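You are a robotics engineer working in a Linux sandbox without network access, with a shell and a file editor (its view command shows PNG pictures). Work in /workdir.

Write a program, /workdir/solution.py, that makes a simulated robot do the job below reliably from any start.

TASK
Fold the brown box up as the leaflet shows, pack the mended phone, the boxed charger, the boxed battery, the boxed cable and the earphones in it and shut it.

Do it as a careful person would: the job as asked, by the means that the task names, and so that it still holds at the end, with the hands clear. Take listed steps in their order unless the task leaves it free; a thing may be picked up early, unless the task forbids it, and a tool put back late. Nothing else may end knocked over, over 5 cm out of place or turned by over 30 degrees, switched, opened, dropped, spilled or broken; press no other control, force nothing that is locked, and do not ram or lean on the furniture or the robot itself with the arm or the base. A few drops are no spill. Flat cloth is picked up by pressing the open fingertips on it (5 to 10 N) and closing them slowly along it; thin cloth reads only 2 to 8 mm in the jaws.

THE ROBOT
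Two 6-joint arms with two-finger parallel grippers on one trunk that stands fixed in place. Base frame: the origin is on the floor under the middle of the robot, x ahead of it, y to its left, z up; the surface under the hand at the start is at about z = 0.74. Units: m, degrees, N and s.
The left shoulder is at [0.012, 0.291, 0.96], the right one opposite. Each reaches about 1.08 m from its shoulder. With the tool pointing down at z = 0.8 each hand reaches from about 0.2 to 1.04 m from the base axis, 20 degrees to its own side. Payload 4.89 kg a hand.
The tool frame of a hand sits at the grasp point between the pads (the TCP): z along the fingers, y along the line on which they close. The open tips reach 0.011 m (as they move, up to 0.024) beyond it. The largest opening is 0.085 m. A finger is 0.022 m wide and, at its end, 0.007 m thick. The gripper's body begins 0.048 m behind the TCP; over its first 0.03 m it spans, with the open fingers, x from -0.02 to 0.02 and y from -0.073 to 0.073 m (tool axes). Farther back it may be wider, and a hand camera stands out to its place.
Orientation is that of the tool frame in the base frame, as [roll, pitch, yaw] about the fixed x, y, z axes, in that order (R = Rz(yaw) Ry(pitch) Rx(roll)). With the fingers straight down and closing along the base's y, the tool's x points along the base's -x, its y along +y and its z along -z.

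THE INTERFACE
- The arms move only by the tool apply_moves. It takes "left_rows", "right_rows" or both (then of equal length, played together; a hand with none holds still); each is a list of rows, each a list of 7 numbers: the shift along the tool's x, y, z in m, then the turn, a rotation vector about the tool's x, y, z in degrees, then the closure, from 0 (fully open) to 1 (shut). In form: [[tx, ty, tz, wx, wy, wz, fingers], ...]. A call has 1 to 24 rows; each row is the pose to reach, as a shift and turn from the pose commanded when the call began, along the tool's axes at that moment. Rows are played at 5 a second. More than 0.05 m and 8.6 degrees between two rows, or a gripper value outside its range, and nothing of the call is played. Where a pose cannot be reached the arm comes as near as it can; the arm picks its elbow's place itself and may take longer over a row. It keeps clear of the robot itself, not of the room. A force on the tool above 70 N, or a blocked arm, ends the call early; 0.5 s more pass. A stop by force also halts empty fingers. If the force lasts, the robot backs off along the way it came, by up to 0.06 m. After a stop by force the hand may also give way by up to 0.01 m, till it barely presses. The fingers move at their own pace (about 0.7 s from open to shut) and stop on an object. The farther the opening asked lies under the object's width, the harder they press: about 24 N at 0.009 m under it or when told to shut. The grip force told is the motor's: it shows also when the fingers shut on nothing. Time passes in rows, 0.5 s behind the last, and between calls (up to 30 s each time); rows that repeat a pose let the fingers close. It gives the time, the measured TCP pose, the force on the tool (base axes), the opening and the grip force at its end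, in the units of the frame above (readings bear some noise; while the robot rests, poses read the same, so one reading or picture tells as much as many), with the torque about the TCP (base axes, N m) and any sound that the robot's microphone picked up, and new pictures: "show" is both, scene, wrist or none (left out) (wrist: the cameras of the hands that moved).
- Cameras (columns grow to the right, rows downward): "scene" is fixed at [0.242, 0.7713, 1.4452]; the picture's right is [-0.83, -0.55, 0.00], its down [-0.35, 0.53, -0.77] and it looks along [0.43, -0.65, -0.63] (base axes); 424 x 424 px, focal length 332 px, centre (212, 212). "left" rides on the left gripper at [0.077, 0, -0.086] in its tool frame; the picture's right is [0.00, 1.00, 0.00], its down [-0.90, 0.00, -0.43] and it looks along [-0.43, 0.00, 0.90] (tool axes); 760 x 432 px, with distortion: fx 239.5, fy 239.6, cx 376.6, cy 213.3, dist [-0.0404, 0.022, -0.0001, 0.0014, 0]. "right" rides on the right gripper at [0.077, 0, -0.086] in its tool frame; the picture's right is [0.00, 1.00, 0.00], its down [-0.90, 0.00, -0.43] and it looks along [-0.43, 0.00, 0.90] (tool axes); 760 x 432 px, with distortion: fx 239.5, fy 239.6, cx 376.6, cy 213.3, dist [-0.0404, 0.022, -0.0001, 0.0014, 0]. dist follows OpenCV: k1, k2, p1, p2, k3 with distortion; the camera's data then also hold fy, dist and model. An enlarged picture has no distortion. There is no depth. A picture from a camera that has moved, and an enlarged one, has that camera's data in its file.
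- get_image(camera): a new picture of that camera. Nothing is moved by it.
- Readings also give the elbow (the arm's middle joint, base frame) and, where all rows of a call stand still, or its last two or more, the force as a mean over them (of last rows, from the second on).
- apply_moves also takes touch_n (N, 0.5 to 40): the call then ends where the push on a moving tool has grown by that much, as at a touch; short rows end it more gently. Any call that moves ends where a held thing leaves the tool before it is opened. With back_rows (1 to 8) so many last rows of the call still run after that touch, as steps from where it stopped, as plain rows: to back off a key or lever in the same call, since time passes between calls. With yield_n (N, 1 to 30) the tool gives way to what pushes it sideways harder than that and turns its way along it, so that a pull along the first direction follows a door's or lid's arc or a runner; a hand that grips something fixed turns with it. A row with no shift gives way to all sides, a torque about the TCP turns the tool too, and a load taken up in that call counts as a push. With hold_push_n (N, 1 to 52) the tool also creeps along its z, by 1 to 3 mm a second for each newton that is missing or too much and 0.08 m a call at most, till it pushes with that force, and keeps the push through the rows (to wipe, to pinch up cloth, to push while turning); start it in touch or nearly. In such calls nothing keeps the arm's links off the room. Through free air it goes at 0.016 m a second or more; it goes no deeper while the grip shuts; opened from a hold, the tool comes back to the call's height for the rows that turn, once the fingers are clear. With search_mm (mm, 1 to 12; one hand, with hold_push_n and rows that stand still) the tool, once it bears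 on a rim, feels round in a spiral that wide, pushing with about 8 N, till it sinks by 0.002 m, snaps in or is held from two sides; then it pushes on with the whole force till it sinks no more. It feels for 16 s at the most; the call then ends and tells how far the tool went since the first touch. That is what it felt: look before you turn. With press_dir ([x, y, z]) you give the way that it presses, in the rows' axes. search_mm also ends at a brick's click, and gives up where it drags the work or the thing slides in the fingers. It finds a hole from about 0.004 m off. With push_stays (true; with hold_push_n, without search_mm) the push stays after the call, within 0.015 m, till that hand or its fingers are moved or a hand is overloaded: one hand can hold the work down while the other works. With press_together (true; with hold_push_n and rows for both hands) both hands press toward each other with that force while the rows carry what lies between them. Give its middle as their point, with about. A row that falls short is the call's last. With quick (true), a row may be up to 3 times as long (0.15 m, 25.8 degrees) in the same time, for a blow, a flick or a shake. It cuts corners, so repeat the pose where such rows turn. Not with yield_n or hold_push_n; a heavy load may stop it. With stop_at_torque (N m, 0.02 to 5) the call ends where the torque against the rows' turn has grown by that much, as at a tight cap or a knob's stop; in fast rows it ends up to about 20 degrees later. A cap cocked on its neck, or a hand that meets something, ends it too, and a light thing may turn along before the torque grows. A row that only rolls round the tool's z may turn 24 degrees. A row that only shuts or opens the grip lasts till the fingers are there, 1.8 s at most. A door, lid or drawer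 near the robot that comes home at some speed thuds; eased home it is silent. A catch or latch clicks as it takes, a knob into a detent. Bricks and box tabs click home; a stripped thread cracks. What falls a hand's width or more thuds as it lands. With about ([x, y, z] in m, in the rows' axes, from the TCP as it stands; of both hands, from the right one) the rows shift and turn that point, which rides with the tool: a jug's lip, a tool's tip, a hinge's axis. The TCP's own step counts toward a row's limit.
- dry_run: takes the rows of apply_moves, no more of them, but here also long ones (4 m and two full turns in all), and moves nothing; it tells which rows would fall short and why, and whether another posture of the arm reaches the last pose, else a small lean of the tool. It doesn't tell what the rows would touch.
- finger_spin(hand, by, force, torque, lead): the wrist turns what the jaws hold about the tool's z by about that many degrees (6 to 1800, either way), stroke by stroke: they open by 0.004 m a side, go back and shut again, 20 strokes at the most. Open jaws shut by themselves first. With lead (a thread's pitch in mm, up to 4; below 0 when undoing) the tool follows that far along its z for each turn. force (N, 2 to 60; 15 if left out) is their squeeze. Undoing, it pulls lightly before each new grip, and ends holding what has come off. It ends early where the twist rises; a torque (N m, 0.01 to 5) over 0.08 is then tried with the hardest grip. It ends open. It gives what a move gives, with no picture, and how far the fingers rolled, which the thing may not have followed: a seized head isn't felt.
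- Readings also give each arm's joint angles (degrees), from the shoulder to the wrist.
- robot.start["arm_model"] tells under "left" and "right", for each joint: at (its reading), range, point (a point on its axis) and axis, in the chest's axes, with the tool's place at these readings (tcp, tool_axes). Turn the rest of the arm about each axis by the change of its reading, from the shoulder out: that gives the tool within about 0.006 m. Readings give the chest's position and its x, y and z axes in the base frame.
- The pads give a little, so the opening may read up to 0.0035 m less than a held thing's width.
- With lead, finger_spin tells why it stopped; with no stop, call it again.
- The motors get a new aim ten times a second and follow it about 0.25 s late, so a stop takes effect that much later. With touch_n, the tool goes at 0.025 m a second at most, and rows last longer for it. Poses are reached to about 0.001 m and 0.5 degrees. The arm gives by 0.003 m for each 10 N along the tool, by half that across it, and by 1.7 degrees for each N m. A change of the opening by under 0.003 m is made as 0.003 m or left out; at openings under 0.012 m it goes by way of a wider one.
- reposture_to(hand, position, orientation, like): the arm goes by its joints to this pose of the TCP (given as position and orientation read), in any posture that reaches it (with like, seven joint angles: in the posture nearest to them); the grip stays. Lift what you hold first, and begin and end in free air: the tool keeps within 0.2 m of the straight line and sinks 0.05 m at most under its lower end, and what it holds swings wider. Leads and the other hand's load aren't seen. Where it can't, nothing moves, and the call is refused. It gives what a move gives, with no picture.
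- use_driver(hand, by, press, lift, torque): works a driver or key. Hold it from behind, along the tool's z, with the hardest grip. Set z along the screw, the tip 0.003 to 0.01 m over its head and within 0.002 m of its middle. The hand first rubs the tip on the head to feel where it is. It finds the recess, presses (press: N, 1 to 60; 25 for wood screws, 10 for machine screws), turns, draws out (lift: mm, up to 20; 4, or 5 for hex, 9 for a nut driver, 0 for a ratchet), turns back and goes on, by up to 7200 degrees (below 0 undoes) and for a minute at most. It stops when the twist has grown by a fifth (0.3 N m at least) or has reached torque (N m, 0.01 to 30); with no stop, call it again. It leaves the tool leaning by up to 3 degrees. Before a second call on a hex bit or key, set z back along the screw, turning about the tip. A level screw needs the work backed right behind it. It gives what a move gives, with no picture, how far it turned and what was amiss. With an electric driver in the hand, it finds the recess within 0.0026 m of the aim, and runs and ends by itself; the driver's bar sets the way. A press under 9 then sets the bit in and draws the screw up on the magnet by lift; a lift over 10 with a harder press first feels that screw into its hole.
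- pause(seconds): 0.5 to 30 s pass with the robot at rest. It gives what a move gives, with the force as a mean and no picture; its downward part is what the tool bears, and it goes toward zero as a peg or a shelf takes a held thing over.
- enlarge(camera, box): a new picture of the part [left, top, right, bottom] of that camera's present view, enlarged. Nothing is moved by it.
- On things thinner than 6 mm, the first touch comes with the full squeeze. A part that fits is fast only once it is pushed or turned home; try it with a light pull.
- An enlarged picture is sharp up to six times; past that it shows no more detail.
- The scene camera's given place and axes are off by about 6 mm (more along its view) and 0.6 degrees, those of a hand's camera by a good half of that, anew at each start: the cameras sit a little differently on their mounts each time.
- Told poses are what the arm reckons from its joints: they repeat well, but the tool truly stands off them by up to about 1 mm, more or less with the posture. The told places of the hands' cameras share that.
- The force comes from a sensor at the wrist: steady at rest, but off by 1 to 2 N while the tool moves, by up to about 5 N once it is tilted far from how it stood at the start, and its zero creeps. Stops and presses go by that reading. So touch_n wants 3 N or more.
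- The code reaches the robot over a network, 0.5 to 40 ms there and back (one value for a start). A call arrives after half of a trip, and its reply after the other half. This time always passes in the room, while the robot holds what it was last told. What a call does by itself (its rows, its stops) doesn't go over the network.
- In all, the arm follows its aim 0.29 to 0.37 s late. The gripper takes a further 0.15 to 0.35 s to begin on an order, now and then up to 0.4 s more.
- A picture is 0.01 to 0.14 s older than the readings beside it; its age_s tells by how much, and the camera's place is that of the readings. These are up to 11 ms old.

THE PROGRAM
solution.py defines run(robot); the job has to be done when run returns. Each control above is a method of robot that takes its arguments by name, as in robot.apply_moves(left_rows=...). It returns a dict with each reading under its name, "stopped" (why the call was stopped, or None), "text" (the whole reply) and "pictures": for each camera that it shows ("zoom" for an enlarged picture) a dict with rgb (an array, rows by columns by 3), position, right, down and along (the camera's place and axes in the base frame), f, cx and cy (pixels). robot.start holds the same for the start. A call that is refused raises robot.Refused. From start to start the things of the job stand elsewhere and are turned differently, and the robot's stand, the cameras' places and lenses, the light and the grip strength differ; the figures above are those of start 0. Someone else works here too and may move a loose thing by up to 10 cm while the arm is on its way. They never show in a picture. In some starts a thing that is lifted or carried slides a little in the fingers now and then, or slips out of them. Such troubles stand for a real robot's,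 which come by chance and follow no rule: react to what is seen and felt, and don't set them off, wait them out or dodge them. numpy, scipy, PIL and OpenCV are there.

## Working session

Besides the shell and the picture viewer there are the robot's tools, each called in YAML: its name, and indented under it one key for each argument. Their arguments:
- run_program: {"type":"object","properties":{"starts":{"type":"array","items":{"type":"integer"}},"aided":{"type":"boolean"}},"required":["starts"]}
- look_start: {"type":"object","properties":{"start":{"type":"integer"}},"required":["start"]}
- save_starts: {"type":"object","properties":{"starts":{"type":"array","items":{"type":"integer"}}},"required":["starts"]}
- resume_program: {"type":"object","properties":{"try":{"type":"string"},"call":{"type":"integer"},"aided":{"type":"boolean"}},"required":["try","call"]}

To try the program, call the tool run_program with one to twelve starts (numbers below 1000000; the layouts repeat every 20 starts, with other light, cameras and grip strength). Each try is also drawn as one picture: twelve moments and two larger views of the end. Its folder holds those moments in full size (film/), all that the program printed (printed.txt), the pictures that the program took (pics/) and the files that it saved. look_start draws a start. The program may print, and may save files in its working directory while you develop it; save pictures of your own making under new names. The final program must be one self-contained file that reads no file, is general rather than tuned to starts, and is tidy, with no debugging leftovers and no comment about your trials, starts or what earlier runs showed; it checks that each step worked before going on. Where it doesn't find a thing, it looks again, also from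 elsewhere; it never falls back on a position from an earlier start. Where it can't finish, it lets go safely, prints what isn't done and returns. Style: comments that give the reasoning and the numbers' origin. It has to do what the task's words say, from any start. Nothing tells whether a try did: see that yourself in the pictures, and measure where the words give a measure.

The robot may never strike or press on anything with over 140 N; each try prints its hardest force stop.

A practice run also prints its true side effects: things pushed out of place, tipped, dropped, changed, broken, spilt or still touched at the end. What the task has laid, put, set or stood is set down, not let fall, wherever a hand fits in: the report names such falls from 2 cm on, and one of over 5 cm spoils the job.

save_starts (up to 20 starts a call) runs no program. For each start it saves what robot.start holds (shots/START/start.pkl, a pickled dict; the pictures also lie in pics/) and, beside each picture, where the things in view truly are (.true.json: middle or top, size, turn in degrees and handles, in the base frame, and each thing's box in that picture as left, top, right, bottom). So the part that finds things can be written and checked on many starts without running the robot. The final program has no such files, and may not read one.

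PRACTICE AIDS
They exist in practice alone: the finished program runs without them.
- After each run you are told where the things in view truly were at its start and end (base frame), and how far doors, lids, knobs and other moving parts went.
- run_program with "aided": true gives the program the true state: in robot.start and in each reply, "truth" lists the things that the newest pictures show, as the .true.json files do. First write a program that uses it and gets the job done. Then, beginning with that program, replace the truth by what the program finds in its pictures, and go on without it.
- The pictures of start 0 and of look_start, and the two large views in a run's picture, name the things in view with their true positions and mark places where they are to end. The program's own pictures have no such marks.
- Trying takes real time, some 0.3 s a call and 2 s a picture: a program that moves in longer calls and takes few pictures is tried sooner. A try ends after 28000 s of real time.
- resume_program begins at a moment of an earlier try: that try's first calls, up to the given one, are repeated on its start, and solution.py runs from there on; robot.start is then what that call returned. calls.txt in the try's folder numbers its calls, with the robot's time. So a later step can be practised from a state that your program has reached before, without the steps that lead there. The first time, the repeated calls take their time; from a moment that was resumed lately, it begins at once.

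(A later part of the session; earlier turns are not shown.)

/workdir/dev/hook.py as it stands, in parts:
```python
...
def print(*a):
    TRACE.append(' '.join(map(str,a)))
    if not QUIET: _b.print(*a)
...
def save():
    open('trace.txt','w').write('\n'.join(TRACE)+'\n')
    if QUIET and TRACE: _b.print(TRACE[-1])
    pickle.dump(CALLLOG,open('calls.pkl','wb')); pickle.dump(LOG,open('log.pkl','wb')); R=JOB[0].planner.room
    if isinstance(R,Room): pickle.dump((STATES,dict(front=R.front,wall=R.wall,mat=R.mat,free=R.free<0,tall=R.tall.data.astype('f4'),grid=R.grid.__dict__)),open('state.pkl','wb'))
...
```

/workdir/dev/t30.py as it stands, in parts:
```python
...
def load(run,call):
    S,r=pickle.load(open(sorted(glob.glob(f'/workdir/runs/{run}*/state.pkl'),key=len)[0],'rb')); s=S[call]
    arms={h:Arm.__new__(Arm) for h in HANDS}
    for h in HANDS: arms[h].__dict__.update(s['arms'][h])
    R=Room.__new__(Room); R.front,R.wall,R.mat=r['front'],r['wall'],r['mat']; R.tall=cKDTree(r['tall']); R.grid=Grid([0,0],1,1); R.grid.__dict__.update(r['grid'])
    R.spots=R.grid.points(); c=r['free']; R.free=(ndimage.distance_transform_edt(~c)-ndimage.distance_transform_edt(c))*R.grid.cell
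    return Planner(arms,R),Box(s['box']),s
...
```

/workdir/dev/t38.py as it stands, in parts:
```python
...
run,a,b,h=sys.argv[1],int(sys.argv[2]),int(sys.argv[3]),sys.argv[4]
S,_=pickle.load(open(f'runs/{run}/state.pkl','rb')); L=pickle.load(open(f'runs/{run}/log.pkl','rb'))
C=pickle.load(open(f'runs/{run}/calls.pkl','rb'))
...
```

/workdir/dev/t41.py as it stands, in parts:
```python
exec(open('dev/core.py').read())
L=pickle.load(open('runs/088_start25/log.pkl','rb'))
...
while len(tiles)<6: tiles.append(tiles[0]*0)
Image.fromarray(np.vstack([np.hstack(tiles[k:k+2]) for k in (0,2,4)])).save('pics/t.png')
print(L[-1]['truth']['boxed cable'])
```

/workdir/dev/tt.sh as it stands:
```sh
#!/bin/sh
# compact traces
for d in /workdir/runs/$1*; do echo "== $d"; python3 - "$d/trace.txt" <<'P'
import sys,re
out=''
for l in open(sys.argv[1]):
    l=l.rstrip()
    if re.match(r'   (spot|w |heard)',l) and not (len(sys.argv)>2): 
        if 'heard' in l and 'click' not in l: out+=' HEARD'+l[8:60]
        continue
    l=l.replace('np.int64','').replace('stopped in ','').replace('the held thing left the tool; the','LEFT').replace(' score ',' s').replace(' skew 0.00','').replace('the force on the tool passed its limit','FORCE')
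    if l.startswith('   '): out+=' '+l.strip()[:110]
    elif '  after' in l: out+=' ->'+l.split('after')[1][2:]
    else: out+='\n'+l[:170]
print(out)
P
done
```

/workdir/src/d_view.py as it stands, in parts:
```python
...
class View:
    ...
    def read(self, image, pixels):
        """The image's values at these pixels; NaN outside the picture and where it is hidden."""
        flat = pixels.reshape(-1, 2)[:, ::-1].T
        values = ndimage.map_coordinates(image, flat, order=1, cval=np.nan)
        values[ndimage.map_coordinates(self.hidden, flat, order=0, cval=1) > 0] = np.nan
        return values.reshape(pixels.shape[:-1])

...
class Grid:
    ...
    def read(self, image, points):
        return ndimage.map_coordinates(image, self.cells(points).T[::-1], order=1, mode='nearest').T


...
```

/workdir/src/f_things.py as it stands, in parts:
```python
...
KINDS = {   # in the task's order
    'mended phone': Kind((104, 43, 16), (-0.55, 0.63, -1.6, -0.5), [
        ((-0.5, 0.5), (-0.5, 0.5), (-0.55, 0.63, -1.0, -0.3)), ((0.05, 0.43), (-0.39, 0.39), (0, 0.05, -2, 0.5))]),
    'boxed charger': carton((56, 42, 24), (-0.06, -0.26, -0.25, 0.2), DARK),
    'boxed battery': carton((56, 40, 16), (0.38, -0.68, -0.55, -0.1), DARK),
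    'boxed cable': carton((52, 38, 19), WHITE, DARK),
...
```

```bash
cd /workdir && for s in 20 24 26 27 28 30 32 33 35 36 39; do echo == $s; grep -E "SHORT|POSTURE|TEXT|: [a-z]+ [a-z]+ |held thing|relocated" runs/088_start$s/trace.txt | grep -v spot | cut -c1-150; done; sed -n '/def transfer/,$p' src/i_plan.py
```

```text
== 20
273 relocated [  1. -22.] -0 cpu 2 err=[1.3, -0.9],0.1 
608 relocated [-97.  -1.] 0 cpu 2 err=[1.0, -0.3],-0.1 
843 relocated [-17.  -2.] 0 cpu 0 err=[0.9, -1.0],-0.0 
== 24
   stop 389.9 stopped in row 5 (left hand): the held thing left the tool; the comman
back wall: the fingers met the wing on their way round it
back wall: the fingers met the wing on their way round it
842 relocated [-20.  -1.] -0 cpu 0 err=[1.3, -0.2],0.3 
== 26
368 relocated [17. -1.] 10 cpu 2 err=[-1.1, -0.7],0.1 rbe=94/87
   stop 454.9 stopped in row 5 (right hand): the held thing left the tool; the comma
== 27
358 relocated [-79. -19.] -110 cpu 63 err=[-1.0, 1.7],0.2 lfe=94/84
   stop 494.6 stopped in row 5 (left hand): the held thing left the tool; the comman
639 relocated [81. 39.] -10 cpu 8 err=[-1.4, 2.3],-0.4 iw=98/90
838 relocated [ 2. 19.] 50 cpu 11 err=[0.9, 0.5],-0.2 iw=98/90
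972 relocated [-121.  -60.] -120 cpu 99 err=[-1.6, 0.4],0.1 iw=98/90
== 28
354 relocated [ 60. -22.] 10 cpu 4 err=[2.1, -2.6],0.5 rfe=94/84
   SHORT#158 l n33 F0 j[15.3, 8.0, 0.0, 101.5, 102.5, 86.1, -34.7]
   stop 447.4 stopped in row 5 (left hand): the held thing left the tool; the comman
776 relocated [ 2. -2.] 11 cpu 0 err=[0.9, -2.1],0.3 wt=82/90 rbe=80/86
== 30
   stop 453.0 stopped in row 5 (right hand): the held thing left the tool; the comma
   stop 456.4 stopped in row 5 (right hand): the held thing left the tool; the comma
658 relocated [-41.   2.] 1 cpu 5 err=[3.4, -1.8],0.1 wt=98/87 lbe=91/83
   TEXT right hand out of reach, approached as far as the arm can: row 21 (row 21: the arm would meet the other arm; short by 0.017 m and 2.0 degrees)
   SHORT#273 r n26 F1 j[39.1, 13.9, 0.0, 117.8, 143.7, 104.2, -28.8]
back wall: the right hand was stopped: the arm fell short of its pose
   TEXT right hand out of reach, approached as far as the arm can: row 23 (row 23: the arm would meet the other arm; short by 0.022 m and 3.0 degrees)
   SHORT#288 r n29 F1 j[38.3, 13.5, 0.0, 118.4, 144.1, 104.2, -28.6]
back wall: the right hand was stopped: the arm fell short of its pose
   TEXT right hand out of reach, approached as far as the arm can: row 3 (row 3: the arm would meet the other arm; short by 0.015 m and 5.0 degrees)
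   SHORT#293 r n32 F1 j[32.6, -3.0, 0.0, 125.0, 150.8, 99.5, -92.0]
922 relocated [41.  2.] -49 cpu 19 err=[3.0, 0.5],0.2 wt=98/87
== 32
362 relocated [39. -0.] -0 cpu 5 err=[0.3, -0.2],-0.0 
   stop 483.9 stopped in row 5 (right hand): the held thing left the tool; the comma
685 relocated [-80. -18.] -0 cpu 7 err=[-0.5, 1.0],-0.1 
boxed cable: it is no longer where it was
== 33
back wall: the fingers met the wing on their way round it
818 relocated [-21.   1.] -0 cpu 0 err=[-1.8, 0.7],-0.0 lbe=94/86
== 35
finding the box: the pictures of the right camera do not agree
finding the box: the pictures of the right camera do not agree
548 relocated [20.  1.] -0 cpu 4 err=[-0.5, 2.0],-0.0 rbe=94/84
   stop 658.5 stopped in row 4 (left hand): the held thing left the tool; the comman
788 relocated [-42. -18.] -0 cpu 1 err=[-1.4, 1.1],-0.1 rbe=94/84
back wall: the fingers met the wing on their way round it
back wall: the fingers met the wing on their way round it
== 36
   TEXT right hand out of reach, approached as far as the arm can: row 2 (row 2: the arm would meet the other arm; short by 0.026 m and 2.0 degrees)
   SHORT#94 r n3 F1 j[33.6, 40.3, 0.0, 62.2, 107.2, 100.8, -56.2]
632 relocated [-62.  20.] -30 cpu 12 err=[-2.5, -0.6],-0.1 
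back wall: the fingers met the wing on their way round it
867 relocated [-1.  1.] 10 cpu 0 err=[-1.7, 0.5],0.2 
mended phone: the fingers came down on something
mended phone: no hand has room for it
   stop 940.1 stopped in row 5 (right hand): the held thing left the tool; the comma
boxed battery: the right hand was stopped: stopped in row 5 (right hand): the held thing left the tool; the commanded pose is now the measured one
== 39
792 relocated [-2. -1.] 30 cpu 2 err=[-1.4, -0.3],-0.1 wt=98/87
mended phone: the fingers did not close on it as they should
    def transfer(self, thing, things, box, waiting, held=None):
        """The best hand, hold and slot for packing a thing, or None.

        things: all the others; waiting: each arm's hull at rest; held: the hand and hold, if it is picked up already.
        """
        prices = PHONE_SLOTS if thing.size[0] > 100 else CARTON_SLOTS
        slots = [slot for slot in prices
                 if all(other.distance(thing.put(box, slot).sole()).min() > 0.004 for other in things)]

        def margins(hand, poses):
            """For coming straight down to each pose. The gaps round the fingers are small, and count threefold."""
            balls, margin = self.check(hand, [raised(pose, up) for pose in poses for up in (0, 0.013, 0.026, 0.04, CARRY)],
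                                       clutter=False)
            near = [(other.distance(balls[:, Arm.HAND]) - Arm.RADII[Arm.HAND]).min(1) for other in things]
            margin = np.min([margin, gaps(balls, waiting[OTHER[hand]]),
                             3 * np.min([self.card_gap(balls, box), *near], 0) - 0.004], 0)
            return np.minimum(margin.reshape(len(poses), -1).min(1), 0.02)

        holds = [(across, flip, slope, clear) for across in (1, 0) if thing.size[across] < 60 for flip in (1, -1)
                 for slope in (0, 12, -12, 24, -24, 34, -34, 44, -44) for clear in (4, thing.size[2] - 10)]
        best = None
        for hand, hold in [held] if held else itertools.product(HANDS, holds):
            # Next to the wall the arm may need the hand tilted a little, though the pads then sit askew.
            takes = [(spare, tilt) for spare in (20, 12) for tilt in ((0, 5, -5, 9, -9) if hold[3] == 4 else (0,))]
            room = margins(hand, [thing.gripped(hold, *take) for take in takes]) if not held else np.full(len(takes), 0.02)
            costs = np.array([0.0005 * (20 - spare) + 0.0012 * abs(tilt) for spare, tilt in takes])
            k = np.argmax(np.where(room > 0, room - costs, -1))
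            if room[k] <= 0 or not slots:
                continue
            start, ends = thing.gripped(hold, 0), [thing.put(box, slot).gripped(hold, 8) for slot in slots]
            for slot, end, placing in zip(slots, ends, margins(hand, ends)):
                twist = abs(self.arms[hand].roll(*end[:2]) - self.arms[hand].roll(*start[:2]))
                score = (min(room[k], placing) + 0.2 * (room[k] + placing) - costs[k] - 0.0005 * hold[3]
                         - 0.0002 * abs(hold[2]) + 0.004 * hold[0] - twist / 60000 - prices[slot])
                if placing > 0 and (best is None or score > best.score):
                    best = Transfer(score, hand, hold, *takes[k], slot)
        return best

    def rest(self, hand, box, others=None):
        """Where a hand waits: high, drawn in and away from the box; and from these hulls of the other arm."""
        arm = self.arms[hand]
        places = [(far, way) for far in ((0.4,) if others is None else (0.4, 0.32))
                  for way in -arm.inward * np.arange(-40, 41 if others is None else 71, 10)]
        poses = [Pose(arm.base + far * heading(way) + Z * 0.08, upright(heading(way + 90)), OPEN) for far, way in places]
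        balls, margins = self.check(hand, poses)
        scores = [min(np.linalg.norm((pose.p - box.world([40, 0, 0]))[:2]), 0.4) - abs(way - 20 * arm.inward) / 5000
                  for pose, (_, way) in zip(poses, places)] + 10 * np.minimum(margins, ENOUGH)
        if others is not None:
            scores += 4 * np.minimum(gaps(balls[:, None], others).min(1), 0.08)
        return poses[np.argmax(scores)]

    def viewpoints(self, hand, others, box, eye, target, points, roll, leeway, taken=()):
        """Camera poses near eye that look at the target: first those that show most points, at about that roll,
        and that lie 0.1 m or more from the places already taken.
        """
        arm = self.arms[hand]
        home = unit((arm.base - eye) * [1, 1, 0])
        asides = [home * k for k in (0, 0.06, 0.13, 0.22, 0.32)] + [np.cross(Z, home) * k for k in (-0.07, 0.07)]
        asides += [aside + 0.12 * Z for aside in asides[::2]]
        options = [(aside, aimed(eye + aside, target, heading(way))) for aside in asides for way in range(0, 360, 30)]
        balls, margins = self.check(hand, [pose for _, pose in options])
        margins = np.min([margins, gaps(balls, others) + 0.008, self.card_gap(balls, box)], 0)
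        scored = []
        for (aside, pose), margin in zip(options, margins):
            if margin > 0.012:
                lens = pose.p + pose.R @ CAMERA
                rays = unit(points - lens)
                x, y, z = (rays @ pose.R @ CAMERA_AXES).T
                # The picture's limits and the open fingers in it, as slopes off the camera's axis.
                shown = (abs(x) < 1.4 * z) & (y > -0.83 * z) & (y < np.where(abs(x) < 0.3 * z, 0.55, 0.12) * z)
                ahead = rays @ (others - lens).T
                beside = np.sum((others - lens) ** 2, 1) - ahead ** 2
                shown &= ~((beside < Arm.RADII ** 2) & (ahead > 0)).any(1)
                cost = 1.5 * np.linalg.norm(aside) + abs(arm.roll(pose.p, pose.R) - roll) / leeway
                cost += sum(10 * max(0, 0.1 - np.linalg.norm(lens - place)) for place in taken)
                scored.append((shown.mean() - cost, pose))
        return [pose for _, pose in sorted(scored, key=lambda entry: -entry[0])]

    def pressing(self, step, box):
        """The hand and the tool's axes, in the box's frame, for pressing the lid home."""
        options = [(hand, R, min(self.follow(hand, [step.press(box, R, lid) for lid in (45, 90)])[1], ENOUGH)
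                    - slope / 3000) for hand in HANDS for slope, R in [(0, upright(X)), (0, upright(Y))] + PIN_AXES[:32]
                   if R[0, 2] >= -0.01]
        return max(options, key=lambda option: option[2])[:2]

    def workable(self, step, box, spare=SPARE, quick=False):
        """Whether a step can be made with that much room to spare; the quick test leaves the pinning hand out."""
        if quick and step.spots is not None:
            return any(step.supported(box, variant, self.room) and self.follow(hand, step.keys(box, variant))[1] > spare
                       for hand in HANDS for variant in step.variants)
        plan = self.plan(step, box, first=True)
        return plan is not None and plan.score > spare

    def all_workable(self, box, steps, spare, order):
        """The same for steps made one after the other. What fails moves to the front of order, for the next test."""
        states = list(itertools.accumulate((step.result for step in steps), Box.but, initial=box))
        for quick in (True, False):
            for k in order:
                if not self.workable(steps[k], states[k], spare, quick):
                    order.insert(0, order.pop(order.index(k)))
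                    return False
        return True

    def relocation(self, box, steps, reach, spare=SPARE):
        """Where to slide the box, in one leg or two, to the nearest place at which all these steps can be made.

        By an upright side the box can be turned as well. A flat blank follows dragging fingertips, but not round.
        reach: how far to search, in m; a turn of 5 degrees counts as 1 cm.
        """
        shifts = np.arange(-0.24, 0.241, 0.02)
        tries = sorted((np.hypot(dx, dy) + abs(spin) * 0.002, dx, dy, spin) for dx in shifts for dy in shifts
                       for spin in (range(-190, 191, 10) if box.handles() else [0]))
        order = list(range(len(steps)))
        for _, dx, dy, spin in itertools.takewhile(lambda entry: entry[0] <= reach, tries[1:]):
            goal = box.slid([dx, dy, 0], spin)
            if self.room.depth(goal.world(BALANCE)) > (0.06 if box.handles() else 0.11) \
                    and self.room.box_gap(goal) > 0.007 + spare and self.all_workable(goal, steps, spare, order):
                asides = [0 * X] + [far * heading(way) for far in (0.05, 0.1) for way in range(0, 360, 45)]
                for stops in [[goal]] + [[box.slid(aside + [dx / 2, dy / 2, 0], spin / 2), goal] for aside in asides]:
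                    if all(map(self.slide, [box] + stops, stops)):
                        return stops
        return []

    def slide(self, box, goal):
        """A hand and its poses to slide the box straight to the goal, or None."""
        shift, spin = goal.world(BALANCE) - box.world(BALANCE), goal['yaw'] - box['yaw']
        way = [box.slid(k * shift, k * spin) for k in np.linspace(0, 1, 2 + int(np.linalg.norm(shift) / 0.015 + abs(spin) / 4))]
        if min(map(self.room.box_gap, way)) < min(0.004, self.room.box_gap(box) - 0.004):
            return None
        holds = [(slope, (handle, lean(X, slope) @ upright(flip * Y), 0.0))
                 for handle in box.handles() for flip in (1, -1) for slope in (0, 25, -25)]
        best = None
        for hand, (slope, hold) in itertools.product(
                HANDS, holds or [(0, (BALANCE, upright(jaws), OPEN)) for jaws in (X, -X, Y, -Y)]):
            poses = [place.pose(*hold) for place in way]
            margin = self.follow(hand, [raised(poses[0], 0.06), *poses, raised(poses[-1], 0.06)])[1]
            score = min(margin, ENOUGH) - abs(slope) / 3000
            if margin > 0.003 and (best is None or score > best[0]):
                best = (score, hand, poses)
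        return best and best[1:]
```

```bash
cd /workdir && for s in 36 32 39; do echo == $s; grep -A200 "packing it" runs/088_start$s/trace.txt | cut -c1-150; done; echo == 35; head -12 runs/088_start35/trace.txt | cut -c1-170; dev/tt.sh 088_start30 | tail -22; dev/tt.sh 088_start24 | sed -n '10,22p'
```

```text
== 36
packing it #324
   spot pho:1/0 cha:1/0 bat:1/-1 cab:2/1 ear:1/-1
874 #326 mended phone right (1, 1, 0, 4) 20 t5 (46, 38, 90) score 24
   spot pho:2/0
mended phone: the fingers came down on something
   spot pho:1/0 cha:1/-1 bat:1/1 cab:10/1 ear:-
mended phone: no hand has room for it
the mended phone could not be packed
888 #334 boxed charger right (0, 1, 0, 4) 20 t0 (-18, 0, 90) score 25
   spot cha:1/0
   w 55.0 g 10
   spot cha:2/1
920 #350 boxed battery right (0, 1, 0, 4) 20 t0 (42, 44, 90) score 20
   spot bat:1/-1
   w 56.0 g 20
   stop 940.1 stopped in row 5 (right hand): the held thing left the tool; the comma
boxed battery: the right hand was stopped: stopped in row 5 (right hand): the held thing left the tool; the commanded pose is now the measured one
   spot pho:1/1 cha:- bat:3/-4 cab:- ear:2/-1
944 #362 boxed battery right (1, 1, 0, np.int64(6)) 20 t0 (-18, 65, 90) score 29
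   spot bat:5/0
   w 42.2 g 21
   spot bat:1/0
973 #378 boxed cable right (1, 1, 0, 4) 20 t0 (-18, -65, 90) score 29
   spot cab:2/0
   w 37.8 g 10
   spot cab:6/0
1003 #394 earphones right (1, 1, 0, 4) 20 t0 (48, -50, 0) score 23
   spot ear:1/0
   w 39.7 g 10
   spot ear:0/0
   spot pho:- cha:2/1 bat:1/2 cab:2/0 ear:1/1
   spot pho:-
1043 #415 mended phone right (1, 1, 0, 4) 20 t0 (46, 38, 90) score 29
   spot pho:1/0
   w 43.2 g 18
   spot pho:2/-1
   spot pho:1/-1 cha:2/1 bat:1/2 cab:2/-1 ear:1/-1
shutting it #436
1094   after l err=[-1.5, 0.2],-0.1 bw=44/44 l=15/15 lw=57/57 rw=57/60
1137   after l err=[-1.6, -0.1],0.1 bw=90/90 l=61/61 f=92/100 lw=87/87 rw=87/98
1158   after l err=[-1.9, -0.2],0.1 bw=90/90 l=89/92 f=92/100 lw=90/88 rw=88/98
The box is folded, packed and shut.
== 32
packing it #302
   spot pho:0/1 cha:1/-1 bat:0/1 cab:2/1 ear:1/0
835 #305 mended phone right (1, 1, 0, 4) 20 t0 (46, -38, 270) score 30
   spot pho:0/1
   w 43.2 g 37
   spot pho:1/-1
865 #321 boxed charger right (0, -1, 0, 4) 20 t0 (-18, 0, 270) score 26
   spot cha:1/1
   w 55.2 g 14
   spot cha:1/0
892 #337 boxed battery right (1, 1, 12, np.int64(6)) 20 t0 (-18, -65, 270) score 26
   spot bat:1/1
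   w 40.0 g 18
   spot bat:1/0
920 #353 boxed cable right (1, 1, 0, 4) 20 t0 (-18, 65, 270) score 28
   spot cab:-
boxed cable: it is no longer where it was
   spot pho:- cha:- bat:- cab:1/0 ear:0/0
928 #358 boxed cable right (1, 1, 0, 4) 20 t0 (-18, 65, 270) score 28
   spot cab:1/0
   w 37.1 g 17
   spot cab:2/0
956 #374 earphones right (1, 1, 12, np.int64(9)) 20 t0 (42, 44, 270) score 11
   spot ear:1/0
   w 39.2 g 17
   spot ear:1/-1
   spot pho:1/-1 cha:1/0 bat:1/2 cab:2/0 ear:2/-1
shutting it #393
998   after l err=[-0.9, 0.5],-0.1 bw=38/38 l=11/11 lw=58/59 rw=57/58
1036   after l err=[-0.4, 0.6],0.1 bw=90/90 l=67/67 f=92/103 lw=99/88 rw=16/97
1063   after l err=[-1.1, 0.3],0.1 bw=89/90 l=90/91 f=92/103 lw=90/88 rw=88/97
The box is folded, packed and shut.
== 39
packing it #293
   spot pho:1/-1 cha:0/-1 bat:1/-1 cab:2/1 ear:2/-1
797 #295 mended phone right (1, -1, 0, 4) 20 t0 (46, 38, 270) score 29
   spot pho:1/0
mended phone: the fingers did not close on it as they should
   spot pho:1/0 cha:1/-1 bat:2/-1 cab:2/0 ear:2/-1
813 #305 mended phone right (1, -1, 0, 4) 20 t0 (46, 38, 270) score 29
   spot pho:0/0
   w 43.2 g 30
   spot pho:1/-1
842 #321 boxed charger right (1, -1, 0, 4) 20 t0 (-18, 65, 270) score 29
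   spot cha:0/-1
   w 41.5 g 19
   spot cha:0/0
872 #337 boxed battery right (1, -1, 0, 4) 20 t0 (-18, 0, 270) score 29
   spot bat:1/-1
   w 40.0 g 20
   spot bat:1/0
901 #353 boxed cable right (1, -1, 0, 4) 20 t9 (-18, -65, 270) score 18
   spot cab:1/0
   w 39.1 g 23
   spot cab:5/-1
930 #369 earphones right (1, -1, 12, 4) 20 t0 (42, -44, 90) score 12
   spot ear:1/0
   w 39.6 g 18
   spot ear:1/0
   spot pho:1/0 cha:1/-1 bat:2/0 cab:3/1 ear:2/1
shutting it #389
978   after l err=[-0.5, -1.2],0.0 wt=98/87 bw=39/39 l=6/6 lw=57/58 rw=60/59
1021   after l err=[-0.6, -2.0],0.1 wt=98/87 bw=91/90 l=65/66 f=92/103 lw=88/87 rw=15/97
1049   after l err=[-0.4, -1.3],0.1 wt=98/87 bw=92/90 l=87/90 f=92/102 lw=90/88 rw=89/97
The box is folded, packed and shut.
== 35
finding the box #0
finding the box: the pictures of the right camera do not agree
finding the box #42
finding the box: the pictures of the right camera do not agree
finding the box #84
250 survey front [1. 0.] 0.384 wall -0.633 tall 2712 err=[-0.0, 0.1],0.1 
folding it #115
250 #115 left side by left score 30 v0 skew 0.11 pin (35, -70) 25
   lifted 9.5
   shift -2.0
   held 13.7
305   after l err=[-0.6, 0.5],-0.5 ls=89/88 lfe=-38/-0 lbe=-40/-38
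194 #77 left ears by left s30 v0 pin (-35, -40) 25 -> err=[3.5, -0.6],0.5 ls=90/89 lfe=81/84 lbe=91/-38 rs=88/82
285 #105 right ears by left s16 v2 pin (35, 40) 25 -> err=[3.1, -0.2],0.4 lbe=91/83 rs=88/88 rfe=91/92 rbe=89/85
367 #132 front wall by right s15 v3 skew 0.21 pin (58, 40) 38 lifted 13.2 shift -2.9 held 4.4 -> err=[0.2, -0.3],-0.1 fw=49/-0 wt=42/44 iw=7/1 lbe=91/83 pinF30 d5
436 #157 inner wall by right s33 v0 pin (58, 40) 38 stop 453.0 row 5 (right hand): LEFT comma stop 456.4 row 5 (right hand): LEFT comma -> err=[0.4, -0.8],-0.3 fw=88/89 wt=104/87 iw=93/92 lbe=91/83
484 #181 left wing by left s28 v2 skew 0.10 pin (160, -70) 25 lifted 16.0 shift -2.7 held 5.7 -> err=[2.7, -2.5],0.6 wt=98/87 lbe=91/83 lw=56/57
550 #205 flap by left s11 v4 skew 0.22 pin (160, 70) 38 lifted 14.9 shift -4.6 held 3.6 -> err=[2.8, -1.4],0.4 wt=98/87 f=106/101 lbe=91/83
658 relocated [-41.   2.] 1 cpu 5 err=[3.4, -1.8],0.1 wt=98/87 lbe=91/83
658 #240 right wing by left s11 v2 skew 0.10 pin (160, 70) 25 lifted 12.7 shift -0.5 held 6.3 -> err=[2.7, -1.7],0.0 wt=98/87 lbe=91/83 rw=57/59
716 #262 back wall by right s19 v2 pin (58, -40) 25 TEXT right hand out of reach, approached as far as the arm can: row 21 (row 21: the arm would meet the other a SHORT#273 r n26 F1 j[39.1, 13.9, 0.0, 117.8, 143.7, 104.2, -28.8]
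back wall: the right hand was stopped: the arm fell short of its pose -> err=[1.5, -1.3],0.2 wt=98/87 bw=-1/0 l=0/-0 lbe=91/83
754 #277 back wall by right s10 v2 pin (58, -40) 25 TEXT right hand out of reach, approached as far as the arm can: row 23 (row 23: the arm would meet the other a SHORT#288 r n29 F1 j[38.3, 13.5, 0.0, 118.4, 144.1, 104.2, -28.6]
back wall: the right hand was stopped: the arm fell short of its pose TEXT right hand out of reach, approached as far as the arm can: row 3 (row 3: the arm would meet the other arm SHORT#293 r n32 F1 j[32.6, -3.0, 0.0, 125.0, 150.8, 99.5, -92.0] -> err=[1.0, -1.4],-0.0 wt=98/87 bw=-1/0 l=0/-0 lbe=91/83
803 #296 back wall by left s11 v2 pin (0, -70) 25 -> err=[3.1, -2.0],0.2 wt=98/87 bw=39/38 l=23/-0 lbe=91/83
922 relocated [41.  2.] -49 cpu 19 err=[3.0, 0.5],0.2 wt=98/87
packing it #333
929 #335 mended phone right (1, 1, -34, 4) 20 t0 (46, -38, 90) s21
958 #351 boxed charger right (1, -1, 12, 4) 20 t0 (-18, 65, 90) s26
994 #368 boxed battery right (1, 1, 0, 4) 20 t0 (-18, -65, 90) s29
1023 #384 boxed cable right (1, 1, 0, 4) 20 t0 (-18, 0, 90) s29
1053 #400 earphones right (1, 1, 0, 4) 20 t0 (48, 44, 90) s12
shutting it #419 -> err=[4.0, 1.0],0.3 wt=98/87 bw=38/38 l=22/23 lw=66/57 rw=54/59 -> err=[4.8, 0.5],0.5 wt=98/87 bw=87/84 l=67/70 f=92/101 lw=95/87 rw=89/93 -> err=[4.0, 0.6],0.4 wt=98/87 bw=93/90 l=87/91 f=92/101 lw=90/88 rw=90/93
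The box is folded, packed and shut.
307 #121 front wall by left s20 v5 skew 0.21 pin (58, -40) 25 lifted 15.3 shift -1.2 held 3.9 -> err=[3.0, -0.3],0.1 fw=49/51 wt=42/43 iw=6/1 pinF30 d0
374 #145 inner wall by left s38 v0 pin (58, -40) 25 stop 389.9 row 5 (left hand): LEFT comman -> err=[1.9, 0.3],0.2 fw=90/89 wt=88/88 iw=90/92
421 #169 right wing by right s29 v1 skew 0.04 pin (192, 70) 25 lifted 12.9 shift -1.6 held 5.0 -> err=[-0.9, -1.5],-0.4 rw=56/58
495 #193 left wing by left s28 v2 skew 0.04 pin (212, -70) 25 lifted 13.1 shift 0.0 held 5.7 -> err=[1.5, -0.3],0.2 lw=56/57
562 #217 flap by right s11 v4 skew 0.22 pin (160, 70) 38 lifted 12.3 shift -1.4 held 3.0 -> err=[-1.8, -1.3],-0.4 f=98/100 pinF30 d3
639 #242 flap by right s10 v5 skew 0.22 pin (160, 70) 38 held 3.4 -> err=[-1.5, -1.3],-0.5 f=101/101
672 #251 back wall by right s30 v0 pin (-35, 40) 25
back wall: the fingers met the wing on their way round it -> err=[-0.2, -1.6],-0.3 bw=-1/0 l=1/-0
710 #268 back wall by right s19 v0 pin (-35, 40) 25
back wall: the fingers met the wing on their way round it -> err=[-0.2, -2.1],-0.2 bw=1/0 l=-2/-0
747 #285 back wall by right s10 v0 pin (-35, 40) 25 -> err=[-0.5, -2.2],-0.5 bw=47/45 l=12/15
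842 relocated [-20.  -1.] -0 cpu 0 err=[1.3, -0.2],0.3
packing it #323
```

```bash
cd /workdir && cat src/h_steps.py | sed -n '1,60p'; grep -n "^class \|^def " src/h_steps.py src/i_plan.py src/b_arm.py src/c_card.py; cat src/b_arm.py
```

```text
# ---------------------------------------------------------------------------------------------- the leaflet's steps
#
# The creases spring back to about 0.6 of the angle that they were held at for some seconds, so every panel is
# bent well past its place. The blank weighs little and slides at a newton or two, so while one hand works, the
# other pins it to the bench with a fingertip.

IN_TRAY = [(u, v) for u in (-35, 0, 35, 58) for v in (-70, -40, 40, 70)]
ON_LID = [(u, v) for u in (160, 192, 212, 232) for v in (-70, -40, 40, 70)]


class Step:
    """One move of the leaflet, laid out in the box's frame so that either hand can make it."""
    spots = IN_TRAY        # where the other hand may pin the box
    eye, focus = (0, 0, 270), (0, 0, 0)   # from where and at which point the result is looked at
    variants = ()          # ways to hold the tool for it
    creases = ()           # the creases that it works on
    result = {}            # the crease angles to expect afterwards
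    passing = ()           # those on the way there
    mishaps = ()           # and those of a step left half done

    def keys(self, box, variant):
        """Poses that span the room that the working hand needs; the first is where it begins."""
        raise NotImplementedError

    def supported(self, box, variant, room):
        return True

    def askew(self, variant, spot):
        """The slope by which the working hand's push misses a pin; the box turns about a pin that it misses."""
        return 0.0

    def do(self, job, hand, variant):
        raise NotImplementedError

    def done(self, box):
        raise NotImplementedError


class Fold(Step):
    """Raise a flat panel by its cut edge and bend it over.

    No finger gets under card that lies on the bench. The rubber pad of an open finger is pressed against the
    edge instead, and lifts it by friction. The crease keeps about 19 degrees of that, enough for the pad to come
    in again lower down and push the panel over from behind.
    """
    first_rest = 19.0

    def __init__(self, panel, length, places, preload, peak, seconds, rest, least, spots, also=()):
        self.name, self.panel, self.length, self.lever = panel, panel, length, length
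        self.preload, self.peak, self.seconds, self.least, self.spots = preload, peak, seconds, least, spots
        self.out = PANELS[panel].out
        self.variants = [(np.array([*place, 0.0]), lean(self.out, 3) @ upright(flip * self.out))
                         for place in places for flip in (1, -1)]
        if spots is ON_LID:
            self.eye, self.focus = (170, 0, 270), (200, 0, 0)
        self.creases, self.result = [panel, *also], {panel: rest, **dict(also)}
        self.passing = [{panel: angle} for angle in (90, (90 + peak) / 2, peak)]
        self.high = 0.62 * length   # the pad's tip stays this low, so that the panel's edge stays on the pad

    def pad(self, box, variant, d, z):
src/h_steps.py:11:class Step:
src/h_steps.py:39:class Fold(Step):
src/h_steps.py:152:class Ears(Step):
src/h_steps.py:203:class FrontWall(Fold):
src/h_steps.py:220:class Roll(Step):
src/h_steps.py:322:def on_lid(back_wall, lid, along, inward):
src/h_steps.py:328:class BackWall(Step):
src/h_steps.py:376:class Shut(Step):
src/h_steps.py:445:def leaflet():
src/i_plan.py:20:def pinning(box, pin, z=CARD + 4):
src/i_plan.py:25:class Planner:
src/b_arm.py:3:class Arm:
src/b_arm.py:79:def gaps(a, b, radii_a=Arm.BERTH, radii_b=Arm.BERTH):
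src/c_card.py:7:def named(side, part):
src/c_card.py:11:def die_cut():
src/c_card.py:43:def rim_samples():
src/c_card.py:59:class Box(dict):
src/c_card.py:127:def moved(a, b):
# ---------------------------------------------------------------------------------------------- arms

class Arm:
    """Closed-form posture of one arm (elbow up) and a hull of balls round it.

    The robot keeps clear of itself but not of the room, and its wrist stands out 0.19 m sideways from
    the tool, so poses are checked against this hull before they are used.
    """
    UPPER, FORE, WRIST, TOOL, OFFSET = 0.425, 0.392, 0.1, 0.242, 0.134   # from robot.start['arm_model']
    RADII = np.array([.056] * 4 + [.058] * 2 + [.042] * 6 + [.043] * 7 + [.042, .028]
                     + [.022] * 2 + [.017] * 2 + [.010] * 2 + [.009] * 2)
    # Between the two arms the robot itself insists on more room than that; the extra was sounded with dry_run.
    BERTH = RADII + np.repeat([.03, .012, .014, .006, 0], [4, 8, 7, 4, 6])
    LINKS, FOREARM, HAND, ALL_BUT_TIPS = slice(0, 16), slice(6, 13), slice(19, None), slice(0, -4)

    def __init__(self, start, name):
        self.base = np.array(start['chest position']) + start['arm_model'][name]['point'][0]
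        self.inward = -1.0 if name == 'left' else 1.0

    def plane(self, p, z):
        """The wrist centre, the arm plane's forward and inward directions and the fifth joint's axis."""
        wrist = p - self.TOOL * z
        d = wrist - self.base
        far = np.maximum(np.hypot(d[..., 0], d[..., 1]), self.OFFSET)
        swing = np.arctan2(d[..., 1], d[..., 0]) - self.inward * np.arcsin(self.OFFSET / far)
        ahead = np.stack([np.cos(swing), np.sin(swing), 0 * swing], -1)
        left = np.cross(Z, ahead)
        return wrist, ahead, self.inward * left, unit(np.cross(z, left))

    def roll(self, p, R):
        """The last joint's angle: 0 with the camera toward the arm."""
        axis, x, z = self.plane(p, R[..., 2])[3], R[..., 0], R[..., 2]
        return np.degrees(np.arctan2((np.cross(-axis, x) * z).sum(-1), (-axis * x).sum(-1)))

    def hull(self, poses):
        """Ball centres for each pose, and by how much (m) each pose lies inside the arm's own limits."""
        p, R = np.array([q.p for q in poses]), np.array([q.R for q in poses])
        half = np.array([[q.w / 2000] for q in poses])
        y, z = R[..., 1], R[..., 2]
        wrist, ahead, inward, axis = self.plane(p, z)
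        d = wrist - self.WRIST * axis - self.base
        out, up = (d * ahead).sum(-1), d[:, 2]
        span = np.hypot(out, up)
        rise = np.arctan2(up, out) + np.arccos(np.clip(
            (self.UPPER ** 2 + span ** 2 - self.FORE ** 2) / (2 * self.UPPER * span), -1, 1))
        elbow = self.base + self.UPPER * (np.cos(rise)[:, None] * ahead + np.sin(rise)[:, None] * Z)
        end = self.base + out[:, None] * ahead + up[:, None] * Z
        balls = [self.base + k * (elbow - self.base) + 0.138 * inward for k in (0.4, 0.6, 0.8, 1.0)]
        balls += [elbow + k * inward for k in (0.027, 0.085)]
        balls += [elbow + k * (end - elbow) + 0.007 * inward for k in np.arange(1, 7) / 7]
        balls += [end + k * inward for k in (-0.013, 0.035, 0.085, 0.134)]
        balls += [wrist - 0.05 * axis, wrist - 0.015 * z, wrist + 0.06 * z, p - 0.095 * z]
        balls += [p + R @ CAMERA - 0.006 * z]
        tip = p + z * [[tip_length(q.w) / 1000] for q in poses]
        for back, wide in ((0.088, 0.028 + half / 2), (0.058, 0.016 + half), (0.03, 0.004 + half), (0.009, 0.002 + half)):
            balls += [tip - back * z + wide * y, tip - back * z - wide * y]
        balls = np.stack(balls, 1)
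        # The robot keeps a hand 0.025 m from its own forearm and shoulder, as dry_run shows.
        near = np.concatenate([balls[:, self.FOREARM], (self.base + 0.138 * inward)[:, None]], 1)
        own = gaps(balls[:, self.HAND], near, self.RADII[self.HAND], np.append(self.RADII[self.FOREARM], 0.056)) - 0.025
        # The elbow stays 15 degrees short of straight and the last joint 10 degrees short of its stops.
        return balls, np.min([0.81 - span, span - 0.2, (165 - abs(self.roll(p, R))) / 1000, own], 0)

    def line(self, a, b):
        """Poses from a to b, one per row, that take the last joint the way round that it can go."""
        rolls = self.roll(a.p, a.R), self.roll(b.p, b.R)
        count = 1
        while True:
            k = np.arange(count + 1)[:, None] / count
            p, z = a.p + k * (b.p - a.p), unit(a.R[:, 2] + k * (b.R[:, 2] - a.R[:, 2]))
            axis, roll = self.plane(p, z)[3], np.radians(rolls[0] + k * (rolls[1] - rolls[0]))
            x = -axis * np.cos(roll) - np.cross(z, axis) * np.sin(roll)
            R = np.stack([x, np.cross(z, x), z], -1)
            if np.linalg.norm(p[1] - p[0]) <= 0.04 and max(map(angle_between, R, R[1:])) <= 7.5:
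                return [Pose(pi, Ri, b.w) for pi, Ri in zip(p[1:], R[1:])]
            count += 1 + count // 8


def gaps(a, b, radii_a=Arm.BERTH, radii_b=Arm.BERTH):
    """The narrowest gap between two sets of balls, by default the two arms; leading axes broadcast."""
    d = np.linalg.norm(a[..., :, None, :] - b[..., None, :, :], axis=-1)
    return (d - radii_a[:, None] - radii_b).min((-1, -2))
```

```bash
cd /workdir && cat dev/core.py && sed -n 1,20p src/i_plan.py && sed -n 1,42p src/c_card.py && cat > dev/t42.py <<'E'
import sys
exec(open('dev/core.py').read())
run=sys.argv[1]; t0,t1=map(float,sys.argv[2:4])
L=pickle.load(open(f'runs/{run}/log.pkl','rb'))
tiles=[]
for i,e in enumerate(L):
    if t0<=e['t']<=t1:
        im=cv2.imdecode(np.frombuffer(e['picture']['rgb'],np.uint8),1)
        print(i,e['t'],e['camera'],e['by'][-3:],{n.split()[-1][:3]:(np.round(1000*np.array(t['centre'])).astype(int).tolist(),round(t['yaw'])) for n,t in e['truth'].items() if n in KINDS and t['stamp']==i})
        if len(tiles)<6 and (e['camera']!='scene' or len(sys.argv)>4):
            T_=np.zeros((432,760,3),np.uint8); T_[:im.shape[0],:im.shape[1]]=im; cv2.putText(T_,str(i),(5,20),0,.7,(255,255,0),2); tiles.append(T_)
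if len(tiles)%2: tiles.append(tiles[0]*0)
Image.fromarray(np.vstack([np.hstack(tiles[k:k+2]) for k in range(0,len(tiles),2)])).save('pics/t.png')
E
python3 dev/t42.py 088_start36 865 950; sed -n 326,362p runs/088_start36/calls.txt | cut -c1-150
```

```text
import os,glob,pickle,json,time,sys
from PIL import Image
for f in sorted(glob.glob('/workdir/src/[a-y]_*.py')): exec(compile(open(f).read(),f,'exec'))
np.set_printoptions(precision=4,suppress=True,linewidth=200)
def start(s): return pickle.load(open(f'/workdir/shots/{s}/start.pkl','rb'))
def truth(s):
    T={}
    for c in ['scene','left','right']:
        for t in json.load(open(f'/workdir/shots/{s}/pics/000_{c}.true.json'))['things']: T.setdefault(t['name'],t)
    return T
def truebox(T):
    b=T['brown box']; C=np.array(b['centre'][:2]); A=[];B=[]
    for n,t in T.items():
        k={'left side':(0,111.5),'right side':(0,-111.5),'front wall':(-81.5,0),'back wall':(81.5,0)}.get(n[10:])
        if k and 'pivot' in t: A.append(k); B.append(t['pivot'][:2])
    A=np.array(A+[(0,0)])/1000; B=np.array(B+[C]); a=A-A.mean(0); c=B-B.mean(0)
    th=np.degrees(np.arctan2((a[:,0]*c[:,1]-a[:,1]*c[:,0]).sum(),(a*c).sum())) if len(A)>2 else b['yaw']+90
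    C=B.mean(0)-turn(Z,th)[:2,:2]@A.mean(0)
    box=Box.flat(C[0],C[1],th)
    for n,t in T.items():
        k=n[10:].replace('lid wing','wing').replace('lid flap','flap')
        if 'now' in t and k in PANELS: box[k]=t['now']
    return box
def overlay(view,box,scale=1):
    im=view.rgb.copy(); im[view.hidden>0]//=2; im[...,2][view.hidden>0]+=60
    im=cv2.resize(im,None,fx=scale,fy=scale,interpolation=cv2.INTER_CUBIC)
    _,_,px,n=outline_points(view,box); off=find_edges(view,px,n,2)
    for p,o in zip(px,off): cv2.circle(im,tuple(np.round((p+.5)*scale-.5).astype(int)),1,(0,255,0) if abs(o)<1.2 else (255,0,0),-1)
    return im
def loadviews(path,s):
    D=pickle.load(open(path,'rb')); m={c:np.zeros(6) for c in('left','right','scene')}; S=start(s%20); arms={h:Arm(S,h) for h in HANDS}; V=[]
    for c,p,at in D:
        v=View(p,c,m)
        for h in HANDS:
            sh=slice(0,16) if h==c else slice(None); v.hide(arms[h].hull([Pose(*at[h])])[0][0][sh],Arm.RADII[sh])
        V.append(v)
    return V
def err(b,tb): return np.round([(b['x']-tb['x'])*1000,(b['y']-tb['y'])*1000,wrap(b['yaw']-tb['yaw'])],1)
def loadlog(path):
    L=pickle.load(open(path+'/log.pkl','rb')); s=int(path.split('start')[1].split('_')[0])%20; S=start(s); arms={h:Arm(S,h) for h in HANDS}
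    m={k:v.copy() for k,v in L[-1]['mounts'].items()}
    for e in L:
        p=dict(e['picture']); p['rgb']=cv2.imdecode(np.frombuffer(p['rgb'],np.uint8),-1); c=e['camera']; v=View(p,c,m)
        for h in HANDS:
            sh=slice(0,16) if h==c else slice(None); v.hide(arms[h].hull([Pose(*e['at'][h])])[0][0][sh],Arm.RADII[sh])
        e['view']=v; e['box']=Box(e['box'])
    return L,arms
class Fake:
    """kinematic stand-in for the robot: blank pictures, exact moves"""
TRUEROOM={0:(.39,-.59),2:(.43,-.62),3:(.336,-.59),4:(.336,-.71),5:(.44,-.60),6:(.29,-.68),8:(.34,-.68),9:(.336,-.70),10:(.385,-.655),11:(.44,-.64),12:(.43,-.62),13:(.435,-.56),14:(.335,-.65),15:(.385,-.62),16:(.488,-.56),17:(.39,-.62),18:(.488,-.59),19:(.34,-.55)}
def roomof(path):
    L,arms=loadlog(path); n=[i for i,e in enumerate(L) if e['by'][-1]=='survey' and e['camera']=='scene'][-1]
    V=[e['view'] for e in L[:n+1]]; pair=[e['view'] for e in L if 'look_beyond' in e['by']]; V=[v for v in V if v not in pair[1::2]]
    return Room(V,list(zip(pair[::2],pair[1::2])),L[n]['box']),L[n]['box'],arms
def rough(s):
    S=start(s)
    class Rb: start=S
    rig=Rig(Rb); b=truebox(truth(s)); import os
    V=loadviews(f'runs/044_start{s}/survey.pkl',s) if os.path.exists(f'runs/044_start{s}') else [rig.view(c,S['pictures'][c]) for c in ('left','right','scene')]
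    R=Room(V,[(V[0],V[0])],b)
    if s in TRUEROOM: R.front=(X,TRUEROOM[s][0]); R.wall=(Y,TRUEROOM[s][1])
    return R,b,rig.arms
def drawroom(R,V,boxes=(),scale=2):
    g=R.grid; im=np.dstack([R.agreed(np.array([v.from_above(v.rgb[...,k],g) for v in V]),0.5) for k in range(3)]).astype('u1')
    for n,d in (R.front,R.wall): im[abs(R.spots@n-d)<0.002]=(255,0,0)
    im[abs(R.free)<0.005]=(0,255,0)
    for p in R.tall.data[:-1]:
        c=np.round(g.cells(p)).astype(int)
        if (c>=0).all() and (c<g.size).all(): im[c[1],c[0]]=(255,0,255) if p[2]>TABLE+0.3 else (0,0,255)
    for b in boxes:
        for c in np.round(g.cells(b.rim())).astype(int): im[c[1],c[0]]=(255,255,0)
    return cv2.resize(np.ascontiguousarray(im.transpose(1,0,2)[::-1,::-1][90:370,40:430]),None,fx=scale,fy=scale,interpolation=cv2.INTER_NEAREST)
# ---------------------------------------------------------------------------------------------- planning

Plan = namedtuple('Plan', 'score hand variant pin')   # pin: the other hand's spot and tool axes in the box's frame
Transfer = namedtuple('Transfer', 'score hand hold spare tilt slot')
ENOUGH = 0.03   # gaps wider than this are all equally good, m
SPARE = 0.008   # the gap that a new place for the box should leave, since the box gets there to about 5 mm
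SHUN = 0.01     # how much narrower a gap is put up with so as not to repeat a failure, m

PIN_AXES = [(slope, lean(heading(way), slope) @ upright(heading(way + spin)))
            for slope in (25, 38, 50) for way in range(0, 360, 45) for spin in (90, -90, 0, 180)]

# Three cartons lie in a row along the front wall, the phone and the fourth carton along the back wall, with room for
# the fingers between the rows. Slots are (u, v, turn), each with what it costs the things that follow.
PHONE_SLOTS = {(46, v, spin): 0 for v in (-38, 38) for spin in (90, 270)}
CARTON_SLOTS = {**{(-18, v, spin): 0 if spin % 180 else 0.01 for v in (-65, 0, 65) for spin in (0, 90, 180, 270)},
                **{(u, v, spin): 0.006 for u in (42, 48) for v in (-50, -44, 44, 50) for spin in (0, 90, 180, 270)}}
CARRY = 0.066   # things are carried 2 cm over the walls


def pinning(box, pin, z=CARD + 4):
# ---------------------------------------------------------------------------------------------- the box

CARD = 3.0      # thickness; the creases lie at half of it
Panel = namedtuple('Panel', 'parent hinge out outline')


def named(side, part):
    return ('left ' if side > 0 else 'right ') + part


def die_cut():
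    """The flat blank, measured from overhead pictures: each panel's crease, way out and outline."""
    def across(*half):
        return list(half) + [(u, -v) for u, v in reversed(half)]

    panels = {
        'base': (None, (0, 0), X, across((-81.5, 111.5), (81.5, 111.5))),
        'front wall': ('base', (-81.5, 0), -X, across((-81.5, 112), (-126.5, 112))),
        'wall top': ('front wall', (-126.5, 0), -X, across((-126.5, 109), (-133.3, 109))),
        'inner wall': ('wall top', (-133.3, 0), -X, across(
            (-133.3, 108.5), (-177.5, 106), (-177.5, 78), (-180.5, 76), (-180.5, 48), (-177.5, 46))),
        'back wall': ('base', (81.5, 0), X, across((81.5, 111.5), (126.8, 111.5))),
        'lid': ('back wall', (126.8, 0), X, across((126.8, 107), (280.3, 107))),
        'flap': ('lid', (280.3, 0), X, across((280.3, 101), (317, 90))),
    }
    for s in (1, -1):
        for part, parent, hinge, out, outline in (
                ('side', 'base', (0, 111.5), s * Y, [(-79.7, 111.5), (-79.7, 156.7), (79.7, 156.7), (79.7, 111.5)]),
                ('front ear', named(s, 'side'), (-78.2, 0), -X,
                 [(-78.2, 114), (-137.3, 114), (-137.3, 145), (-116, 155), (-78.2, 155)]),
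                ('back ear', named(s, 'side'), (78.2, 0), X,
                 [(78.2, 114), (130.3, 114), (130.3, 145), (111, 155), (78.2, 155)]),
                ('wing', 'lid', (0, 107), s * Y,
                 [(131, 107), (134, 115), (141, 123), (156, 134), (173, 143), (259, 143), (273.5, 107)])):
            panels[named(s, part)] = (parent, (hinge[0], s * hinge[1]), out, [(u, s * v) for u, v in outline])
    return {name: Panel(parent, np.array([*hinge, CARD / 2]), out, np.array(outline, float))
            for name, (parent, hinge, out, outline) in panels.items()}


PANELS = die_cut()


50 867.1 left ['inspect', 'inspect', 'look'] {'pho': ([748, -405, 754], 4), 'cha': ([722, -315, 758], -3), 'bat': ([827, -314, 754], 6), 'cab': ([721, -225, 755], 3), 'ear': ([826, -224, 755], -5)}
51 874.5 right ['search', 'overlook', 'look'] {'pho': ([748, -405, 754], 4), 'cha': ([722, -315, 758], -3), 'bat': ([827, -314, 754], 6), 'cab': ([721, -225, 755], 3), 'ear': ([826, -224, 755], -5)}
52 878.3 right ['bring', 'pick', 'pick'] {'pho': ([748, -405, 754], 4), 'cha': ([722, -315, 758], -3), 'bat': ([827, -314, 754], 6), 'cab': ([721, -225, 755], 3), 'ear': ([826, -224, 755], -5)}
53 887.6 right ['search', 'overlook', 'look'] {'pho': ([808, -370, 754], 4), 'cha': ([722, -315, 758], -3), 'bat': ([827, -314, 754], 6), 'cab': ([721, -225, 755], 3), 'ear': ([826, -224, 755], -5)}
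54 896.6 right ['bring', 'pick', 'pick'] {'pho': ([808, -370, 754], 4), 'cha': ([722, -315, 758], -3), 'bat': ([827, -314, 754], 6), 'cab': ([721, -225, 755], 3), 'ear': ([826, -224, 755], -5)}
55 910.7 right ['pack', 'bring', 'place'] {'pho': ([808, -370, 754], 4), 'cha': ([630, 107, 821], 63), 'bat': ([827, -314, 754], 6), 'cab': ([721, -225, 755], 3), 'ear': ([826, -224, 755], -5)}
56 910.7 scene ['pack', 'bring', 'place'] {'pho': ([808, -370, 754], 4), 'cha': ([630, 107, 821], 63), 'cab': ([721, -225, 755], 3)}
57 920.4 right ['main', 'pack', 'bring'] {'pho': ([808, -370, 754], 4), 'cha': ([630, 107, 755], 63), 'cab': ([721, -225, 755], 3)}
58 927.3 right ['bring', 'pick', 'pick'] {'pho': ([808, -370, 754], 4), 'cha': ([630, 107, 755], 63), 'bat': ([827, -314, 754], 6), 'cab': ([721, -225, 755], 3), 'ear': ([826, -224, 755], -5)}
59 943.7 right ['search', 'overlook', 'look'] {'pho': ([808, -370, 754], 4), 'cha': ([630, 107, 755], 63), 'bat': ([774, -253, 764], 17), 'cab': ([721, -225, 755], 3), 'ear': ([826, -224, 755], -5)}
60 948.9 right ['bring', 'pick', 'pick'] {'pho': ([808, -370, 754], 4), 'cha': ([630, 107, 755], 63), 'bat': ([774, -253, 764], 17), 'cab': ([721, -225, 755], 3), 'ear': ([826, -224, 755], -5)}
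326 874.5 s get_image
327 878.3 s apply_moves
328 878.3 s get_image
329 879.6 s apply_moves
330 882.3 s apply_moves
331 884.1 s apply_moves
332 886.0 s apply_moves
333 887.6 s apply_moves
334 887.6 s get_image
335 896.6 s apply_moves
336 896.6 s get_image
337 898.1 s apply_moves
338 900.7 s apply_moves
339 902.0 s apply_moves
340 904.0 s apply_moves
341 905.8 s apply_moves
342 907.4 s apply_moves
343 910.7 s apply_moves
344 910.7 s get_image
345 910.8 s get_image
346 914.5 s apply_moves
347 916.3 s apply_moves
348 918.3 s apply_moves
349 920.4 s apply_moves
350 920.4 s get_image
351 927.3 s apply_moves
352 927.3 s get_image
353 928.7 s apply_moves
354 931.3 s apply_moves
355 932.5 s apply_moves
356 935.2 s apply_moves
357 937.0 s apply_moves
358 938.6 s apply_moves
359 940.1 s apply_moves
360 941.1 s apply_moves
361 943.7 s apply_moves
362 943.7 s get_image
```

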